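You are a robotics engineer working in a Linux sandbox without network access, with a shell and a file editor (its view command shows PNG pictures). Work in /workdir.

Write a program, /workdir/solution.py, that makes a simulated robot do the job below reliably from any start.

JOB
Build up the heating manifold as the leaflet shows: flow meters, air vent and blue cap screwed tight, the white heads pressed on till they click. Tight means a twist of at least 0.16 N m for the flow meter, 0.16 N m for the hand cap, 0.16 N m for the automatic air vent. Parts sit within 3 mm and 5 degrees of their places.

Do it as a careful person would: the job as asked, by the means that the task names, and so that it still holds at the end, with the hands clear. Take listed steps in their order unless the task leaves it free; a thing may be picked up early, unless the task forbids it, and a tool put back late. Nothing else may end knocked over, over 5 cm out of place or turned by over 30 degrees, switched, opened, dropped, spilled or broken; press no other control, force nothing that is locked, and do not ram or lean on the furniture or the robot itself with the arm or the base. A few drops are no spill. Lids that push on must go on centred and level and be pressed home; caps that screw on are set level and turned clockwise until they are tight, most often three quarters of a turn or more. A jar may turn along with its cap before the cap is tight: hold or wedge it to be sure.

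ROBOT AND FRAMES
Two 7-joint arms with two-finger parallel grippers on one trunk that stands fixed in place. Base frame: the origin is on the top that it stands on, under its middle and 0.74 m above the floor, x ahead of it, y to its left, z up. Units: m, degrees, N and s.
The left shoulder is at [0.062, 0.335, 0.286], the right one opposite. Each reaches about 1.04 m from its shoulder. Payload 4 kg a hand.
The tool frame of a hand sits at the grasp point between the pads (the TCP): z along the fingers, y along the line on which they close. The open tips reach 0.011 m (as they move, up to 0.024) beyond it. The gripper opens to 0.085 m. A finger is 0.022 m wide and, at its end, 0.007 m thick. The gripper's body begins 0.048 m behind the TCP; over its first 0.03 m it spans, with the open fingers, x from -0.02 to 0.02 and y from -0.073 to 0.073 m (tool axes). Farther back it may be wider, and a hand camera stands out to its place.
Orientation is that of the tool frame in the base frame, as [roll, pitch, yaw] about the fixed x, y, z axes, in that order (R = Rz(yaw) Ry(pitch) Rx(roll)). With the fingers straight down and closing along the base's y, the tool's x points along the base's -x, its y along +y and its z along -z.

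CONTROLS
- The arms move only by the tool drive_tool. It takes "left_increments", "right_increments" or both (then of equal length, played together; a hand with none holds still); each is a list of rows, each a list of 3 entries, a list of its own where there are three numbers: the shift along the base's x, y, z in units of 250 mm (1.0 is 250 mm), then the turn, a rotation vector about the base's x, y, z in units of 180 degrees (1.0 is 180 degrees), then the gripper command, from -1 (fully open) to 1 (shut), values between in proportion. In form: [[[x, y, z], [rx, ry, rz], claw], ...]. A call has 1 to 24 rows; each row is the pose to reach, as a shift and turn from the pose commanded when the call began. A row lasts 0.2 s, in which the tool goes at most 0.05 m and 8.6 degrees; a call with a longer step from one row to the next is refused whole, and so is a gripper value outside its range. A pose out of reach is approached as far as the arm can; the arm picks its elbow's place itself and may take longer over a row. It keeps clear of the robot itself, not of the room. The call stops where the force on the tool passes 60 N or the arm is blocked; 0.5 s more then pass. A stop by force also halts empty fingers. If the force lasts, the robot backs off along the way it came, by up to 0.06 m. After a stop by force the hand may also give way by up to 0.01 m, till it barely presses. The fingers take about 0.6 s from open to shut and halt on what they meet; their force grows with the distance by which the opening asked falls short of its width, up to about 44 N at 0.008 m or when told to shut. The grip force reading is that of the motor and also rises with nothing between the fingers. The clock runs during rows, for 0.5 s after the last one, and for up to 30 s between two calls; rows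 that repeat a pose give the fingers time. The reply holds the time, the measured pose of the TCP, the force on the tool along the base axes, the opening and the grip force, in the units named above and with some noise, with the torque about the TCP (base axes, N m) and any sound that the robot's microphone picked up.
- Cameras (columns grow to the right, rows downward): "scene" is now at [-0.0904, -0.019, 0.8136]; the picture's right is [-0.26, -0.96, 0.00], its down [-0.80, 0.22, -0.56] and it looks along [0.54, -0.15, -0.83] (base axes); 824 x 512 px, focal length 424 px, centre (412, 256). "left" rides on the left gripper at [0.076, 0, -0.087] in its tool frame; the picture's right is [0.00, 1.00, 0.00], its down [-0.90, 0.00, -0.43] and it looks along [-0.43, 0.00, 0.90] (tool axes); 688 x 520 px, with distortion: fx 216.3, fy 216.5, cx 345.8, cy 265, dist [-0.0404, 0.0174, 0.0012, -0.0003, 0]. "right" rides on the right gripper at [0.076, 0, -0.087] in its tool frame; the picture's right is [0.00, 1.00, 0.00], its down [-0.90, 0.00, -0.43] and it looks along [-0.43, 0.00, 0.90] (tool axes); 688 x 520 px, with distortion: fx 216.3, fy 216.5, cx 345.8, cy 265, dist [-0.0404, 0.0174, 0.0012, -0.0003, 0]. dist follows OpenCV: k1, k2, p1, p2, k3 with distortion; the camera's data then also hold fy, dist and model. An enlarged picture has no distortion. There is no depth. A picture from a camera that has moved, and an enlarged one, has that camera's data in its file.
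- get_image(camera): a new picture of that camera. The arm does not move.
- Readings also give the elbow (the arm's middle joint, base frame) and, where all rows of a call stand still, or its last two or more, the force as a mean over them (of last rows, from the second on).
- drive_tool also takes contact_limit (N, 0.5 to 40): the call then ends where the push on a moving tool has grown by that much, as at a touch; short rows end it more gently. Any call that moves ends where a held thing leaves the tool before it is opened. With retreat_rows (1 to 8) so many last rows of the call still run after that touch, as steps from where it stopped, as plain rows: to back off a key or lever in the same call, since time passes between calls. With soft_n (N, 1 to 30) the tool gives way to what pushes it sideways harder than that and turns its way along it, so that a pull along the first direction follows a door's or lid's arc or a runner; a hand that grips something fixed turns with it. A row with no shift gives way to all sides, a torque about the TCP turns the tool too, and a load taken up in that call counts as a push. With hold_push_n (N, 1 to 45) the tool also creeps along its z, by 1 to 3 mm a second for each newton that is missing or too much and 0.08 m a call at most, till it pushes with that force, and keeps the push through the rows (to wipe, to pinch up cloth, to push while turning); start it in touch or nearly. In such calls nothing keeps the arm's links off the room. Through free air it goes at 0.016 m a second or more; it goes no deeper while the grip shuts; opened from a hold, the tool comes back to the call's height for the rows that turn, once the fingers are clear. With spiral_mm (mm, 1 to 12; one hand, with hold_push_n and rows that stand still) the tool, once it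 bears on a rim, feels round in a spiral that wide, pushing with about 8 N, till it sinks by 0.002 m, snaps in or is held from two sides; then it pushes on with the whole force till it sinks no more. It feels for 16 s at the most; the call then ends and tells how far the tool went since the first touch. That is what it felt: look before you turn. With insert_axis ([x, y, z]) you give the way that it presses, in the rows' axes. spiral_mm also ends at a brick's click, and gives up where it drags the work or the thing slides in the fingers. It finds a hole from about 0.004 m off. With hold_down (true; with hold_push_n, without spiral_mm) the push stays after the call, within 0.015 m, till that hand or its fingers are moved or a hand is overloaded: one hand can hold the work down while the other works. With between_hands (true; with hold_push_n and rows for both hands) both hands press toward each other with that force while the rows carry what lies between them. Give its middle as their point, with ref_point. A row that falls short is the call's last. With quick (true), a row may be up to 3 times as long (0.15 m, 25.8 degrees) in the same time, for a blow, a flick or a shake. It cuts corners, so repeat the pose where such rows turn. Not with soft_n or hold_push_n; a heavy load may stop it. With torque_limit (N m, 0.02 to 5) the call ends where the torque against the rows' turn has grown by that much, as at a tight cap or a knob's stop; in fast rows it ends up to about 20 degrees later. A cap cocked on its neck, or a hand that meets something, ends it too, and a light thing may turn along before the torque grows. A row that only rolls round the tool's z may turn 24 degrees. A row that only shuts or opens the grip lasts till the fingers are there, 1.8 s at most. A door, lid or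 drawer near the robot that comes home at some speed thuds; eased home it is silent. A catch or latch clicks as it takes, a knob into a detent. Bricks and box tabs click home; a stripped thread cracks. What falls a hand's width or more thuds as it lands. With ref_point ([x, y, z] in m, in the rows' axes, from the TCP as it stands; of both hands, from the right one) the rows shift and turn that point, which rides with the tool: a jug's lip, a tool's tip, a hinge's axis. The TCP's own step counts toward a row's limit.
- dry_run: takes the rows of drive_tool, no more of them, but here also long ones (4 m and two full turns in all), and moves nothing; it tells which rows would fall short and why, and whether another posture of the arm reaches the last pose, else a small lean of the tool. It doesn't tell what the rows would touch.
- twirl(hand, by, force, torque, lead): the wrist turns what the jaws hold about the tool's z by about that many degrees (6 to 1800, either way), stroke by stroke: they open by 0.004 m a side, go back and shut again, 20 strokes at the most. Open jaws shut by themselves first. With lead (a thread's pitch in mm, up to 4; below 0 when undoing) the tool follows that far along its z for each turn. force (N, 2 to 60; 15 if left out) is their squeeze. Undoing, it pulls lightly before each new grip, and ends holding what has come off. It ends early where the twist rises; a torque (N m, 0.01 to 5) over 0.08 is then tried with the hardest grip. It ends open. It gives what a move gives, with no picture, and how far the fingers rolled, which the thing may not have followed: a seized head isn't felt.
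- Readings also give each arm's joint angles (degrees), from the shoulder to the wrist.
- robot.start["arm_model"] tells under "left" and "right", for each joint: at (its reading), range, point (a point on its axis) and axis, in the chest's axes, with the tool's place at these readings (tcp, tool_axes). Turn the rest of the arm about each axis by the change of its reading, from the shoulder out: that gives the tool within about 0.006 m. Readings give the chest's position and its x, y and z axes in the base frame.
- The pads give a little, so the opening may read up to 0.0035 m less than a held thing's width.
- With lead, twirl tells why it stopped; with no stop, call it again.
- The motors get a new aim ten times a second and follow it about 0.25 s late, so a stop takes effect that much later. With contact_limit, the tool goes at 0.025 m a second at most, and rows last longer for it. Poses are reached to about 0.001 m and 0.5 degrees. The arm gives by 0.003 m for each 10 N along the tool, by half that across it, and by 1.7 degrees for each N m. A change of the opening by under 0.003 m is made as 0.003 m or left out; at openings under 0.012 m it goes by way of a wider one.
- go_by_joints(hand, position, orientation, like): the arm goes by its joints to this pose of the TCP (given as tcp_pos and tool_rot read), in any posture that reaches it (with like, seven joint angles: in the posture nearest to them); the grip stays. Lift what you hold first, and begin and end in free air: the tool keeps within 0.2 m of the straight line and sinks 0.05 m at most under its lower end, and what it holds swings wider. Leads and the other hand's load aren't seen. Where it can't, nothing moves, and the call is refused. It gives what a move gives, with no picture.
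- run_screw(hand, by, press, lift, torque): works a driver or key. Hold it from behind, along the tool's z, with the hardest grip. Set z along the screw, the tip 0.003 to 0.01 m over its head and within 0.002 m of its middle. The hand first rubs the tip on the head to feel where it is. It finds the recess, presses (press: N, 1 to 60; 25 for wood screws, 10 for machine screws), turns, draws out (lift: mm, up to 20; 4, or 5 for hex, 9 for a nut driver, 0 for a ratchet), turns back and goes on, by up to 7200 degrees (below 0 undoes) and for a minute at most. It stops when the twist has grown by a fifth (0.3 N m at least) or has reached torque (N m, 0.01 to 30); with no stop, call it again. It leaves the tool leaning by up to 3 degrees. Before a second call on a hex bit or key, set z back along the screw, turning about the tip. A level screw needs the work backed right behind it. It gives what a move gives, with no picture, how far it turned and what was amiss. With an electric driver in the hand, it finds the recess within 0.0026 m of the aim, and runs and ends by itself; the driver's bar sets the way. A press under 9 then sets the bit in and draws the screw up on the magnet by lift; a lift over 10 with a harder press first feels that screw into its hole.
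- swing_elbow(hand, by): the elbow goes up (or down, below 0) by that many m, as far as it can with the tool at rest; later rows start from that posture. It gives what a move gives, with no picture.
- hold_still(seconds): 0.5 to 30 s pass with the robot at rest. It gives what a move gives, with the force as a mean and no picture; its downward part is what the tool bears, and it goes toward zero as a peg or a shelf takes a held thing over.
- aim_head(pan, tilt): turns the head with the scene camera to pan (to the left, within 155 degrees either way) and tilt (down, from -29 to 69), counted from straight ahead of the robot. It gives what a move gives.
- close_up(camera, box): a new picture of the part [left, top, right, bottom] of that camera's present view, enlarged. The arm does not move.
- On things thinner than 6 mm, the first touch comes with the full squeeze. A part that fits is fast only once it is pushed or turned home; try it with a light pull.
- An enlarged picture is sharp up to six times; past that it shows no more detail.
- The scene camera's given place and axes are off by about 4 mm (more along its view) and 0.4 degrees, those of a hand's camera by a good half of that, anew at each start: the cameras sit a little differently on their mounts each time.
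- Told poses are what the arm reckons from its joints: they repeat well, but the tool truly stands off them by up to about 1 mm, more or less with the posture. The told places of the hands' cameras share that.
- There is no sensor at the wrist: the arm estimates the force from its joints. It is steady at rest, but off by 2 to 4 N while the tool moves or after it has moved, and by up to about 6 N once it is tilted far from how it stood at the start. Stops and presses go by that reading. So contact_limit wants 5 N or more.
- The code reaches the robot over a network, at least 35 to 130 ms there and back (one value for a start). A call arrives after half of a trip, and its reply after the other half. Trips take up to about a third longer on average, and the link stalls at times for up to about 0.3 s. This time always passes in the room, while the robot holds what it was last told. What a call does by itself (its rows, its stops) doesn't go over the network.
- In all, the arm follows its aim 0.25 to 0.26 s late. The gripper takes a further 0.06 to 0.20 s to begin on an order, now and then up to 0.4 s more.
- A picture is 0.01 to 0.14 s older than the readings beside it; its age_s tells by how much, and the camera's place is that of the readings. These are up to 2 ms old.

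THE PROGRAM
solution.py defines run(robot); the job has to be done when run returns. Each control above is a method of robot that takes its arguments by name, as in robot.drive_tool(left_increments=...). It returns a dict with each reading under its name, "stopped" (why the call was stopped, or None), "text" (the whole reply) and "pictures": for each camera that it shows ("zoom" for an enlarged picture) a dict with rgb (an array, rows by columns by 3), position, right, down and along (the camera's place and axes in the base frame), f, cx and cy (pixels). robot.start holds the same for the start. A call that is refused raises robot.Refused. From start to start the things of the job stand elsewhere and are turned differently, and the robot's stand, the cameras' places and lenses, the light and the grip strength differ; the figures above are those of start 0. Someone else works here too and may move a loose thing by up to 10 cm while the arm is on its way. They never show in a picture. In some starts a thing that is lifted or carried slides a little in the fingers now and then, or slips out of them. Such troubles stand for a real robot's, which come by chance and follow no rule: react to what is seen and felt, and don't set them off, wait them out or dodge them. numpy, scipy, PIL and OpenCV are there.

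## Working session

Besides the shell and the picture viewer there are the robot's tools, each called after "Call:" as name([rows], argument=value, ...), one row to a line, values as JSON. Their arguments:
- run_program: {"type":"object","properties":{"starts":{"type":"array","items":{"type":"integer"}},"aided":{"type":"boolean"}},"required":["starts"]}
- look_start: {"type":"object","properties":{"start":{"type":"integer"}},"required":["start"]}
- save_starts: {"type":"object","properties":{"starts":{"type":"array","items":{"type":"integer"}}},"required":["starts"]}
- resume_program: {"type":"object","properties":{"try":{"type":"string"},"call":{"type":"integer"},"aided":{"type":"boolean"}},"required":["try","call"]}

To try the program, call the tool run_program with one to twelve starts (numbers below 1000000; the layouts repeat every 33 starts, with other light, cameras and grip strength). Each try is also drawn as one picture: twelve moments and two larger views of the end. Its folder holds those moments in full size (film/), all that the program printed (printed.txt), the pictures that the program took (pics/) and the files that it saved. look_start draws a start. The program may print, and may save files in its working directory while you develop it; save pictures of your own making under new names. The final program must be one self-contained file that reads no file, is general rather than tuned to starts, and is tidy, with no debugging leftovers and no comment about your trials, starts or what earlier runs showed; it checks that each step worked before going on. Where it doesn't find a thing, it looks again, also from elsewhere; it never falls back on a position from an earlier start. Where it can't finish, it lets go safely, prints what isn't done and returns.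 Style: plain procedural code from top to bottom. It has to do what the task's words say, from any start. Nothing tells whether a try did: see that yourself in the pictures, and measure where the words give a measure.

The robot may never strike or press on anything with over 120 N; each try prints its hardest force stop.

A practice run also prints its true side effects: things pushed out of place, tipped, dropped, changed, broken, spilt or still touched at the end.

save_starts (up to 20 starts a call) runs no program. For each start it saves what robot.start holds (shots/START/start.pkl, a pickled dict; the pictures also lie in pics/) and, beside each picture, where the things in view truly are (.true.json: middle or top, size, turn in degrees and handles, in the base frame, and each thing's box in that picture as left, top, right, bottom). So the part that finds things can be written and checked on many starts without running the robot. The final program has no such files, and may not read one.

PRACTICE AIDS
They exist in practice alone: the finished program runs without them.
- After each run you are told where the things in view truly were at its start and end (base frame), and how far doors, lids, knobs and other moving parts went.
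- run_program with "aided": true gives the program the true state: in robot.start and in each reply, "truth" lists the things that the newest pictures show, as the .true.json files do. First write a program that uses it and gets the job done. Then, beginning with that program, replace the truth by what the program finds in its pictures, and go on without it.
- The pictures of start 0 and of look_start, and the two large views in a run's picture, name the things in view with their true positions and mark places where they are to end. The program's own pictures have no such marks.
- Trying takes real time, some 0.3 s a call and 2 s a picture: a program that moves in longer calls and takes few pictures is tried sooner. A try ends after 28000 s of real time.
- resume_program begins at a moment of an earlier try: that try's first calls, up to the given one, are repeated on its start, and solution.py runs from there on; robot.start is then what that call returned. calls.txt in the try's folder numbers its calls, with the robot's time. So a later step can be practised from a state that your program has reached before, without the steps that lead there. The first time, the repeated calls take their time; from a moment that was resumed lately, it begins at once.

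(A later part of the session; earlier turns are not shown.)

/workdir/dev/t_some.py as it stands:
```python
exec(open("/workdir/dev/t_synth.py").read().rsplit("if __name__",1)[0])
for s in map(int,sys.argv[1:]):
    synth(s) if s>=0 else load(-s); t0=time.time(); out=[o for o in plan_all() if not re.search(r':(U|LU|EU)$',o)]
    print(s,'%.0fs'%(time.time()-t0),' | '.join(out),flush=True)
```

```bash
cd /workdir; cp -r src src_034
for s in 3 8; do grep -B7 -A6 "FAILED" runs/034_start$s/log.txt | cut -c1-200; echo; done; grep -B14 -A4 "manifold again" runs/034_start11/log.txt | cut -c1-200; echo; grep -B6 -A4 "1066.1 straighten" runs/034_start14/log.txt | cut -c1-260
```

```text
  37.6 mount [0.1, 2.22, -1.56, 0.0, -0.0, 0.05] manifold [ 518.7 -118.8    0. ] -0.08 bench [ 850.2 -387.4    0. ] -0.08
  57.4 survey 17 of 17 head@[-271.   87.] t90; head@[-157.  181.] t90; meter@[-400.  138.] t101; thermometer@[-134.  261.] t0; ring@[-335.  123.] t0; meter@[-498.   90.] t101; cap@[-140.  119.] t0; me
  57.4 == ('seat bush', 'red', 1) call 33
  87.6 port red 1 origin [ 518.8 -118.9    0. ] truth-est [-0.8 -1.   0. ]
  90.6 look bush@[-268.  157.] t0 -> bush@[-268.  156.] t0 q0.93 s0.83 truth-est [-0.8 -1.4  0.5] tilt 0/0 pic 16
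  90.6 grip then None w 16 cost 0.2 margin 9.8 gap 7 lean 0 call 37
  96.8    #40 drive contact=12 [ 582.  -231.2   33.3] F [1.1, 0.4, -1.0] w 0.03  
 103.7 FAILED the fingers missed the seat bush call 42 pic 17
 125.3 survey 17 of 17 head@[-157.  181.] t90; head@[-271.   87.] t90; thermometer@[-134.  261.] t0; meter@[-400.  139.] t101; ring@[-335.  123.] t0; meter@[-589.  191.] t101; ring@[-511.  236.] t0; c
 149.3 port red 1 origin [ 518.4 -118.9    0. ] truth-est [-0.4 -1.   0. ]
 152.4 look bush@[-299.  154.] t0 -> bush@[-299.  154.] t0 q0.92 s0.85 truth-est [-1.5 -1.5  0.5] tilt 0/0 pic 27
 152.4 grip then None w 16 cost 0.3 margin 9.0 gap 7 lean 0 call 64
 156.6    #67 drive contact=12 [ 551.  -233.9   33.4] F [1.5, -2.2, 1.2] w 0.03  
 162.4 picked True w 0.0156

1048.2    #373 drive contact=7 [ 684.  -130.5  182.1] F [1.9, -1.0, -0.1] w 0.0 touch 
1052.3 felt ('air vent', 'red', 4) [-0.8 -0.8]
1052.3 == ('valve insert', 'blue', 1) call 374
1055.9 port blue 1 origin [ 570.  -172.5    0. ] truth-est [-1.   1.5  0. ]
1058.1 look insert@[-352.  103.] t0 -> insert@[-352.  103.] t0 q0.93 s0.85 truth-est [-0.2  0.9  0. ] tilt 0/0 pic 74
1058.1 grip then None w 16 cost 0.0 margin 17.7 gap 7 lean 0 call 378
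1061.6    #381 drive contact=12 [ 548.  -336.8   32.8] F [1.7, -0.1, -0.8] w 0.03  
1068.6 FAILED the fingers missed the valve insert call 383 pic 75
1087.8 survey 7 of 7 head@[-131.  228.] t90; head@[-232.  130.] t90; thermometer@[-140.  154.] t0; insert@[-285.  109.] t0; cap@[-79. 347.] t0; insert@[-493.  230.] t0; insert@[-311.   51.] t0
1109.6 port blue 1 origin [ 569.7 -172.8    0. ] truth-est [-0.7  1.8  0. ]
1111.9 look insert@[-311.   51.] t0 -> insert@[-311.   50.] t0 q0.94 s0.85 truth-est [-0.2  1.6  0. ] tilt 0/0 pic 85
1111.9 grip then None w 16 cost 0.2 margin 17.7 gap 7 lean 0 call 405
1115.2    #408 drive contact=12 [ 589.4 -389.3   33.4] F [2.2, -1.2, -1.5] w 0.03  
1120.8 picked True w 0.0156

 461.6 look meter@[-413.  120.] t0 -> meter@[-411.  120.] t0 q0.95 s0.77 truth-est [-1.3 -0.2  0. ] tilt 0/0 pic 40
 461.6 grip then None w 30 cost 0.4 margin 12.6 gap 7 lean 0 call 196
 466.4    #199 drive contact=12 [ 439.4 -268.5   26.9] F [1.0, 1.1, 1.4] w 0.0437  
 472.3 picked True w 0.03
 474.9 over port True in hand truth-est [-0.9 -1.2 -0.5] tilt 0/0 pic 42
 474.9    #204 drive contact=7 [519.1 -79.  131.3] F [1.9, 0.2, 1.9] w 0.03 touch 
 478.1    #205 drive hold_pu=10 [519.1 -79.1 131.3] F [-0.8, -1.1, 10.3] w 0.03  
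 479.4    #206 drive hold_pu=10 [517.4 -80.  130.1] F [-3.1, -3.7, 9.8] w 0.03  
 483.9 rolled (150, 10) sank 1.20 base-port [-1.2 -0.9 -2.8]
 486.4    #209 drive contact=12 [519.7 -78.4 134.5] F [1.8, 0.9, -0.4] w 0.0396  
 487.2    #210 twirl by=1800 force=15 torque=0.25 lead=1.5 [517.7 -78.4 134.8] F [4.5, 3.0, -0.4] w 0.0844 the twist at the wrist rose to the torque asked for ['fingers rolled: 902.0', 'strokes: 7']
 594.7    #215 drive contact=7 [517.9 -79.5 178.2] F [1.9, -0.3, 2.5] w 0.0 touch 
 598.4 felt ('flow meter', 'red', 2) [1.3 1.3]
 598.4 == ('flow meter', 'red', 3) call 216
 607.1 manifold again (array([ 0.5, -0.1,  0. ]), np.float64(2.5810841542758847))
 608.6 port red 3 origin [ 516.1 -124.     0. ] truth-est [-1.1 -1.2  0. ]
 612.6 look meter@[-601.  143.] t101 -> meter@[-601.  143.] t101 q0.91 s0.63 truth-est [-1.7  0.3 -0. ] tilt 101/101 pic 47
 612.6 grip then 0 w 30 cost 7.4 margin 11.4 gap 7 lean 41 call 226
 617.3    #229 drive contact=12 [ 249.5 -247.6   26.9] F [0.5, 2.9, 2.5] w 0.044  

1056.2 felt ('air vent', 'red', 4) [-0.5 -0.5]
1056.2 == ('valve insert', 'blue', 1) call 389
1058.0 port blue 1 origin [ 518.5 -119.     0. ] truth-est [-0.5 -0.   0. ]
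1060.1 look insert@[-339.  134.] t0 -> insert@[-339.  134.] t0 q0.94 s0.84 truth-est [-0.7 -0.3  0. ] tilt 0/0 pic 76
1060.1 grip then None w 16 cost 0.0 margin 17.7 gap 7 lean 0 call 393
1060.1    #394 drive  [ 515.9 -258.2   94.1] F [-1.2, 0.1, 0.9] w 0.03  ['right hand out of reach, approached as far as the arm can: row 19 (row 19: joint 5, 7 at its end (1 is at the shoulder); short by 0.003 m and 5.0 degrees)']
1066.1 straighten [4.5, 35.6, -6.1, 100.4, -175.5, -44.3, -175.1]
1068.6    #396 go_by  [ 500.  -300.5  300.4] F [0.5, -1.1, -0.7] w 0.03  
1084.2    #399 drive contact=12 [ 510.2 -253.5   32.9] F [0.3, 0.1, 0.3] w 0.03  
1089.9 picked True w 0.016
1091.7 over port True in hand truth-est [-0.8 -0.3  0.5] tilt 0/0 pic 78
```

```bash
cd /workdir && ls && wc -l src/*
```

```text
dev
pics
runs
shots
solution.py
src
src_031
src_034
start0
states
  321 src/m1_model.py
  167 src/m2_motion.py
  231 src/m3_plan.py
   58 src/m4_see.py
  322 src/m5_parts.py
  168 src/m6_find.py
  449 src/m7_job.py
 1716 total
```

```bash
cd /workdir && cat src/m7_job.py
```

```text
# ---------------------------------------------------------------- looking

OVERVIEWS = [((0.54, -0.22, 0), 0.47, 70), ((0.60, -0.27, 0), 0.44, 0), ((0.50, -0.10, 0), 0.52, 40), ((0.55, -0.40, 0), 0.47, 20)]
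WIDE, MEDIUM = (60, 0, 628, 426), (172, 32, 516, 290)  # boxes in the hand camera's view


def go_over(target, height):
    """Takes the camera to about that height over the target, as nearly straight above it as the arm allows."""
    options = [(rise, heading, back) for rise in (0, 0.03, 0.07, 0.12) for heading in range(0, 360, 20) for back in (0, 0.025, 0.05, 0.08)]
    poses = [camera_over(target, height + rise, heading, -back) for rise, heading, back in options]
    places, rots = np.array([p[0] for p in poses]), np.array([p[1] for p in poses])
    swing = Rotation.from_matrix(rots @ tool_pose()[1].T).magnitude()
    cost = np.array(options) @ (25, 0, 50) + 0.3 * swing + posture_cost(places, rots, [])
    cost[clearance(places, rots, moving_spheres(), others()) < 0.015] = np.inf
    if not np.isfinite(cost.min()):
        raise Failed("there is no place to look from")
    travel(places[cost.argmin()], rots[cost.argmin()])


def learn_mount():
    """Views the empty bores from all sides to learn how the camera truly sits. True if the views agree."""
    bores = np.array([port(*bore) for bore in BORES])
    pictures = []
    for heading, height in ((-120, 0.2), (-50, 0.29), (20, 0.16), (90, 0.29), (160, 0.2)):
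        place, rot = camera_over(bores.mean(0), height, heading, 0.02)
        if np.isfinite(posture_cost(place[None], rot[None], [])[0]):
            travel(place, rot)
            pictures.append(snap_points(bores, 0.02))
    fit_mount(pictures)
    return len(pictures) > 2 and fit_mount(pictures) < 0.0005


def get_bearings():
    """Finds the manifold and the bench, and learns the camera's mount and the shade of the wood."""
    for view in OVERVIEWS:
        straight(*camera_over(*view))
        picture = snap(WIDE)
        learn_wood(picture, free_of_hand(picture))
        if find_manifold(picture) and find_bench(picture) and learn_mount() and find_bench(settle_camera(picture)):
            learn_wood(picture, bench_mask(picture))
            return
        S["mount"] = np.zeros(6)
        straighten_arm()
    raise Failed("the manifold is not to be found")


def find_manifold_again():
    for view in OVERVIEWS:
        travel(*camera_over(*view))
        if find_manifold(snap(WIDE)):
            go_over(port("red", 2) / 2 + port("blue", 3) / 2, 0.26)
            picture = snap_points([middle(group[0]) for group in manifold_groups()], 0.03)
            if fit_manifold(read_colours(picture, bench_mask(picture)), [0.002, 0.002, 1.0], 0.06) > 0.35:
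                return
    raise Failed("the manifold is not to be found")


def survey(aside=0.0):
    """Looks over the whole bench for loose parts; aside shifts the places that it looks from."""
    pictures = []
    for x, y in ((-0.5, 0.3), (-0.36, 0.28), (-0.2, 0.28), (-0.07, 0.28), (-0.07, 0.08), (-0.2, 0.08), (-0.36, 0.08), (-0.52, 0.1)):
        go_over(to_base("bench", [x + aside, y + abs(aside), 0]), 0.3)
        pictures.append(snap(MEDIUM))
    fit_bench(pictures)
    renew_parts(pictures)


def look_closely(part):
    """Finds a part and its neighbours anew from above. Returns it, or None if it is no longer near there."""
    go_over(middle(part) * [1, 1, 0], 0.19)
    S["loose"] = [p for p in S["loose"] if p is not part]
    renew_parts([snap_points(middle(part), 0.085)])
    near = [p for p in S["loose"] if p["kind"] == part["kind"] and np.linalg.norm(middle(p) - middle(part)) < 0.03]
    found = min(near, key=lambda p: np.linalg.norm(middle(p) - middle(part)), default=None)
    if found:
        found["moves"] = part.get("moves", 0)
    return found


def still_there(part):
    """Whether a picture from where the hand stands still shows the part in its place."""
    picture = snap_points(middle(part), 0.05)
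    shown = bench_mask(picture)
    view = cut_out(read_colours(picture, shown), shown, middle(part), 0.042)
    if view is None or shown_share(view, part) < 0.4:
        return True

    def shifted(shift):
        return dict(part, base=part["base"] + [shift[0], shift[1], 0])

    shift = climb(lambda shift: score([view], shifted(shift)), np.zeros(2), [0.0016, 0.0016], 0.2)[0]
    return np.linalg.norm(shift) < 0.003 and max(agreement([view], [shifted(shift)])) > 0.35


def measure_port(bar, number, maybe=None):
    """Measures from straight above where a port is now. maybe is a kind of part that may stand on it."""
    for _ in range(3):
        go_over(port(bar, number), 0.17 + (0.02 if bar == "red" else 0))
        before = port(bar, number)
        picture = read_colours(snap_points(before, 0.045))
        if centre_on_port(picture, bar, number, maybe) and np.linalg.norm(port(bar, number) - before) < 0.003:
            return
        find_manifold_again()
    raise Failed("the port is not to be made out")


def manifold_stayed():
    """Whether a picture from where the hand stands shows the manifold where it was measured."""
    known, picture = S["manifold"], snap(WIDE)
    agrees = fit_manifold(read_colours(picture, bench_mask(picture)), [0.002, 0.002, 0], 0.2)
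    moved, S["manifold"] = np.linalg.norm(S["manifold"][0] - known[0]), known
    return agrees > 0.25 and moved < 0.003


# ---------------------------------------------------------------- taking parts

def back_off():
    withdraw(-STAND_OFF * tool_pose()[1][:, 2])


def ease_off():
    """Raises the aim till the tool no longer presses down."""
    for _ in range(4):
        push = S["reply"]["right_ft_force"][2]
        if push > 5:
            straight(S["aim"][0] + 0.0004 * push * Z)


def let_go(gap=0.007):
    ease_off()
    set_opening(opening() + 2 * gap)
    S["held"] = None


def empty_hand():
    """Lowers whatever is between the fingers onto the bench and lets go of it."""
    S["held"] = None
    stand(3)
    if S["width"] == 0 and opening() > 0.004:
        place, rot = tool_pose()
        if place[2] > 0.08:
            withdraw(max(0.0, 0.25 - place[2]) * Z)
            straight(free_spots(place)[0] * [1, 1, 0] + 0.25 * Z)
        place, spheres = tool_pose()[0], hand_spheres(opening() + 0.014)
        straight(place * [1, 1, 0] + (0.003 - np.min(spheres[:, :3] @ rot[2] - spheres[:, 3])) * Z, step=0.005, contact_limit=6)
        let_go()
    if tool_pose()[0][2] < 0.2:
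        back_off()


def pick_up(part, grip, check):
    """Takes a resting part and lifts it a little. False if the check shows that it has been moved in the meantime."""
    place, rot = grip["place"], grip["rot"]
    S["width"] = grip["width"] + 2 * grip["gap"]
    travel(place - STAND_OFF * rot[:, 2], rot)
    if check and not still_there(part):
        return False
    if not straight(place, rot, step=0.005, contact_limit=12):
        raise Failed("the fingers met something on the way to the " + part["kind"])
    set_opening(0)
    if abs(opening() - grip["width"]) > 0.004:
        set_opening(grip["width"] + 2 * grip["gap"])
        raise Failed("the fingers missed the " + part["kind"])
    held = in_tool(part, *tool_pose())
    axis = np.round(held["axis"]) if abs(held["axis"][1]) > 0.5 else unit(held["axis"] * [1, 0, 1])
    centre = middle(held) * [1, 0, 1]  # the pads centre it and set it straight
    S["held"] = dict(make_part(part["kind"], centre - axis * height_of(part["kind"]) / 2, axis),
                     width=grip["width"], set_down_tilt=grip["set_down_tilt"], moves=part.get("moves", 0))
    S["loose"] = [p for p in S["loose"] if p is not part]
    above = clearance(place + np.outer([0.004, 0.015, 0.03, 0.05], Z), [rot] * 4, moving_spheres(), others())
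    if above[1:].min() > min(above[0], 0.004) - 0.001:
        straight(place + 0.025 * Z, step=0.0125)
    else:  # something overhangs it
        straight(place + 0.003 * Z)
        straight(place + 0.003 * Z - STAND_OFF * rot[:, 2], step=0.005, contact_limit=15)
    check_hold()
    return True


def set_down(tilt):
    """Leaves the held part on a free spot of the bench, at that tilt. Returns it as it should rest there."""
    spot = choose_set_down(S["held"], tilt, tool_pose()[0])
    if spot is None:
        raise Failed("there is no room to set the " + S["held"]["kind"] + " down")
    part, place, rot = dict(spot["part"], moves=S["held"]["moves"] + 1), spot["place"], spot["rot"]
    travel(place + 0.025 * Z, rot)
    for _ in range(2):
        if tool_pose()[0][2] > place[2] + 0.002:
            straight(place - 0.004 * Z, rot, step=0.003, contact_limit=6)
            check_hold()
    if tool_pose()[0][2] > place[2] + 0.012:
        withdraw(0.04 * Z)
        raise Failed("something is in the way of setting the " + part["kind"] + " down")
    let_go()
    back_off()
    S["loose"].append(part)
    return part


def drag(part):
    """Draws a part that the fingers can't get at into the open, with the shut tips pressing lightly on its top."""
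    way = choose_drag(part)
    if way is None:
        raise Failed("the fingers can't get at the " + part["kind"])
    place, rot, shift = way
    S["width"], back = 0.0, 0.02 * (Z - rot[:, 2])
    travel(place + back, rot)
    straight(place - 0.1 * back, rot, step=0.003, contact_limit=6)
    if tool_pose()[0][2] < place[2] + 0.004:
        stand(3, hold_push_n=5, insert_axis=[0, 0, -1])
        straight(S["aim"][0] + shift, step=0.004, hold_push_n=5, insert_axis=[0, 0, -1])
        part["base"] = part["base"] + (tool_pose()[0] - place) * [1, 1, 0]
    withdraw(back)


def clear_corners():
    """Draws out the parts that the fingers would not get at once the parts before them are fitted."""
    def is_hemmed_in(part):
        turn_comes = max(i for i, step in enumerate(STEPS) if step[0] == part["kind"])
        return not is_roomy(choose_grip(part, [seated(*step) for step in STEPS[:turn_comes]] + valves()))

    for part in [part for part in S["loose"] if is_hemmed_in(part)]:
        try:
            for _ in range(3):
                part = look_closely(part)
                if part is None or not is_hemmed_in(part):
                    break
                drag(part)
        except Failed as trouble:
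            print("Clearing a corner:", trouble)


def choose_part(kind, goal):
    """The loose part of that kind that is easiest to take; the bench is searched if none is known."""
    for aside in (None, 0.0, 0.04, -0.04):
        if aside is not None:
            survey(aside)
        parts = [part for part in S["loose"] if part["kind"] == kind]
        if len(parts) == 1:
            return parts[0]
        if parts:
            return min(parts, key=lambda p: (choose_grip(p, others(p)) or dict(cost=30))["cost"] + 3 * np.linalg.norm(middle(p) - goal))
    raise Failed("no " + kind + " is to be found")


def fetch(kind, goal):
    """Gets a part of that kind into the hand, held from above along its axis."""
    part, check = None, True
    for _ in range(10):
        if S["held"] and S["held"]["set_down_tilt"] is not None:
            part = set_down(S["held"]["set_down_tilt"])
        if S["held"]:
            return
        part = look_closely(part or choose_part(kind, goal))
        if part:
            grip = choose_grip(part, others(part))
            if is_roomy(grip) or grip and choose_drag(part) is None:
                check = pick_up(part, grip, check)
            else:
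                drag(part)
    raise Failed("the " + kind + " can't be taken upright")


# ---------------------------------------------------------------- fitting parts

SCREWED = ("flow meter", "air vent", "hand cap")
THREAD_START = 150  # degrees turned before the fingers first let go
TWIST = 0.25  # N m
# Per pushed kind: the push while it is gripped and the one that seats it, in N, and how many mm over the port's rim
# its base must have come before it is let go.
PUSHED = {"seat bush": (30, 45, -1.8), "valve insert": (30, 45, -1.8), "actuator head": (40, 45, -3),
          "lock ring": (15, 15, 36), "thermometer": (12, 12, -6)}


def upright_pose(base, twist):
    """The best tool pose that has the held part standing with its base at that point, with room to turn it by twist."""
    held = S["held"]
    rots = turn(Z, np.arange(0, 360, 10.0)) @ tool_axes(Y, held["axis"]).T
    places = base - rots @ held["base"]
    margin = clearance(places, rots, hand_spheres(held["width"] + 0.012), others())
    swing = Rotation.from_matrix(rots @ tool_pose()[1].T).magnitude()
    cost = posture_cost(places, rots, [0.07 * Z]) + np.maximum(0, 0.012 - margin) / 0.002 + 0.2 * swing
    cost[inverse(places, rots)[0][:, 6] - twist < S["arm"]["range"][6, 0] + 10] = np.inf
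    if not np.isfinite(cost.min()):
        raise Failed("the port is out of reach")
    return places[cost.argmin()], rots[cost.argmin()]


def held_base():
    return in_base(S["held"], *tool_pose())["base"]


def roll(angle, push):
    """Turns the tool clockwise about its own axis while it pushes; returns how far it sank."""
    (place, rot), before = S["aim"], tool_pose()[0][2]
    angles = np.linspace(0, angle, int(abs(angle) / 20) + 2)[1:]
    drive([place] * len(angles), rot @ turn(Z, angles), hold_push_n=push)
    check_hold()
    return before - tool_pose()[0][2]


def start_thread(feel, rim):
    """Turns the held part on its neck under a light push. True if the thread has taken it."""
    if feel:
        roll(-THREAD_START, 6)
        stand(4, hold_push_n=10, spiral_mm=4)
    stand(3, hold_push_n=10)
    sank = roll(THREAD_START, 10)
    depth = rim - held_base()[2]
    return depth < 0.005 and (sank > 0.0003 or depth > 0.0018)


def push_in(feel, rim):
    """Pushes the held part on or into its port. True if it has entered far enough, or it clicked."""
    push, _, entered = PUSHED[S["held"]["kind"]]
    stand(8, hold_push_n=push, **(dict(spiral_mm=4) if feel else {}))
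    check_hold()
    return held_base()[2] < rim + entered * MM or "snap" in S["reply"]["text"] or feel and "it sank" in (S["reply"]["stopped"] or "")


def put_on(kind, bar, number):
    """Brings the held part over its port and leaves it there, entered so far that it can't fall off."""
    clear = 0.022 + (SEAT["flow meter"] * MM + height_of("flow meter") - SEAT[kind] * MM if kind == "lock ring" else -SEAT[kind] * MM)
    for measured_anew in (False, True):
        place, rot = upright_pose(port(bar, number) + SEAT[kind] * MM * Z, THREAD_START * (kind in SCREWED))
        travel(place + clear * Z, rot)
        if measured_anew or manifold_stayed():
            break
        measure_port(bar, number)
    straight(place - 0.002 * Z, rot, step=0.003, contact_limit=7)
    check_hold()
    for feel in (False, True):
        if (start_thread if kind in SCREWED else push_in)(feel, port(bar, number)[2]):
            break
    else:
        ease_off()
        withdraw((place[2] + clear - tool_pose()[0][2]) * Z)
        raise Failed("the " + kind + " does not go on")
    if SEAT[kind] * MM + port(bar, number)[2] < held_base()[2] - 0.005 and kind in ("lock ring", "thermometer"):
        straight(np.array([*S["aim"][0][:2], place[2] - 0.002]), step=0.003, contact_limit=10)
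    dragged = (held_base() - port(bar, number)) * [1, 1, 0]  # the manifold stands loose and follows the part
    S["manifold"] = (S["manifold"][0] + dragged, S["manifold"][1])
    let_go(0.005)


def upright_here():
    return downward(np.degrees(np.arctan2(*tool_pose()[1][1::-1, 0])))


def screw_tight(kind, bar, number):
    """Turns the part on that port, between the open fingers, till the twist has risen."""
    tips = max(KINDS[kind]["tips"], 8) * MM  # high enough for the knuckles to clear the next flow meter
    straight(port(bar, number) + (tips - 0.003 + tip_reach(width_of(kind))) * Z, upright_here(), step=0.005, contact_limit=12)
    for _ in range(4):
        reply = note(S["robot"].twirl(hand="right", by=1800, force=15, torque=TWIST, lead=1.5))
        S["width"] = opening()
        if "torque asked" in (reply["stopped"] or ""):
            return
        if opening() < width_of(kind) - 0.005:
            raise Failed("the " + kind + " came off")
    raise Failed("the " + kind + " does not get tight")


def feel_top(kind, bar, number, press):
    """Feels with the finger tips how high a part stands over its seat, and presses it down if so told.

    Returns that height at the first touch and at the end; it is well below 0 where there is no such part.
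    """
    straddle = 0.021 if kind == "lock ring" else 0.0
    seat = port(bar, number) + (SEAT[kind] * MM + height_of(kind) + tip_reach(straddle)) * Z
    over, rot = seat + (0.045 if straddle else 0.025) * Z, upright_here()
    withdraw(max(0.0, over[2] - tool_pose()[0][2]) * Z)
    S["width"] = straddle
    travel(over, rot)
    stand()
    for _ in range(2):
        if tool_pose()[0][2] > seat[2] - 0.004 and S["reply"]["right_ft_force"][2] < 4 and not reached(seat, rot, 0.0015):
            straight(seat - 0.008 * Z, rot, step=0.003, contact_limit=7)
    first = last = tool_pose()[0][2] - seat[2]
    for share, extra in ((0.7, 0), (1, 0), (1, 0), (1, 0.004)) if press and first > -0.003 else ():
        stand(8, hold_push_n=share * PUSHED[kind][1])
        if extra:
            straight(S["aim"][0] - extra * Z, step=0.002)
        last = tool_pose()[0][2] - seat[2]
        if last < 0.001:
            break
    withdraw((over[2] - tool_pose()[0][2]) * Z)
    return first, last


def stands_on_port(kind, bar, number):
    """Looks and feels whether a part of that kind has come to stand on the port."""
    measure_port(bar, number, kind)
    height = feel_top(kind, bar, number, press=False)[0]
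    return height > (0.002 if kind == "seat bush" else -0.0025)  # the bare rim is as high as a seated bush


def do_step(kind, bar, number):
    """Fits one part and makes sure that it sits on its seat."""
    near_port = False
    for attempt in range(8):
        S["whim"] = np.random.default_rng(attempt).normal(0, 0.5 * min(attempt, 3), (3, 3))
        try:
            if attempt and not S["held"]:
                empty_hand()
            if near_port and not S["held"] and stands_on_port(kind, bar, number):
                if kind in SCREWED:
                    set_opening(width_of(kind) + 0.01)
            else:
                if attempt and not (S["held"] and near_port):
                    survey()
                near_port = False
                measure_port(bar, number)
                fetch(kind, port(bar, number))
                near_port = True
                put_on(kind, bar, number)
            if kind in SCREWED:
                screw_tight(kind, bar, number)
            first, last = feel_top(kind, bar, number, press=kind in PUSHED)
            if abs(last) > 0.002 or kind == "seat bush" and first < 0.002:
                raise Failed("the " + kind + " is not on its seat")
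            S["done"].append((kind, bar, number))
            return
        except (Failed, S["robot"].Refused) as trouble:
            print("%s on %s port %d: %s" % (kind, bar, number, trouble))
    raise Failed("it did not work in several tries")


def run(robot):
    S.update(robot=robot, held=None, width=0.0, loose=[], done=[], mount=np.zeros(6), manifold=None, whim=0.0)
    S["lens"] = {key: robot.start["pictures"]["right"][key] for key in ("f", "cx", "cy")}
    note(robot.start)
    learn_arm(robot.start)
    try:
        park_left_arm()
        straighten_arm()
        get_bearings()
        survey()
        clear_corners()
        for step in STEPS:
            do_step(*step)
    except (Failed, robot.Refused) as trouble:
        print("Stopped:", trouble)
        empty_hand()
    straighten_arm()
    for step in STEPS[len(S["done"]):]:
        print("Not done: %s on %s port %d" % step)
```

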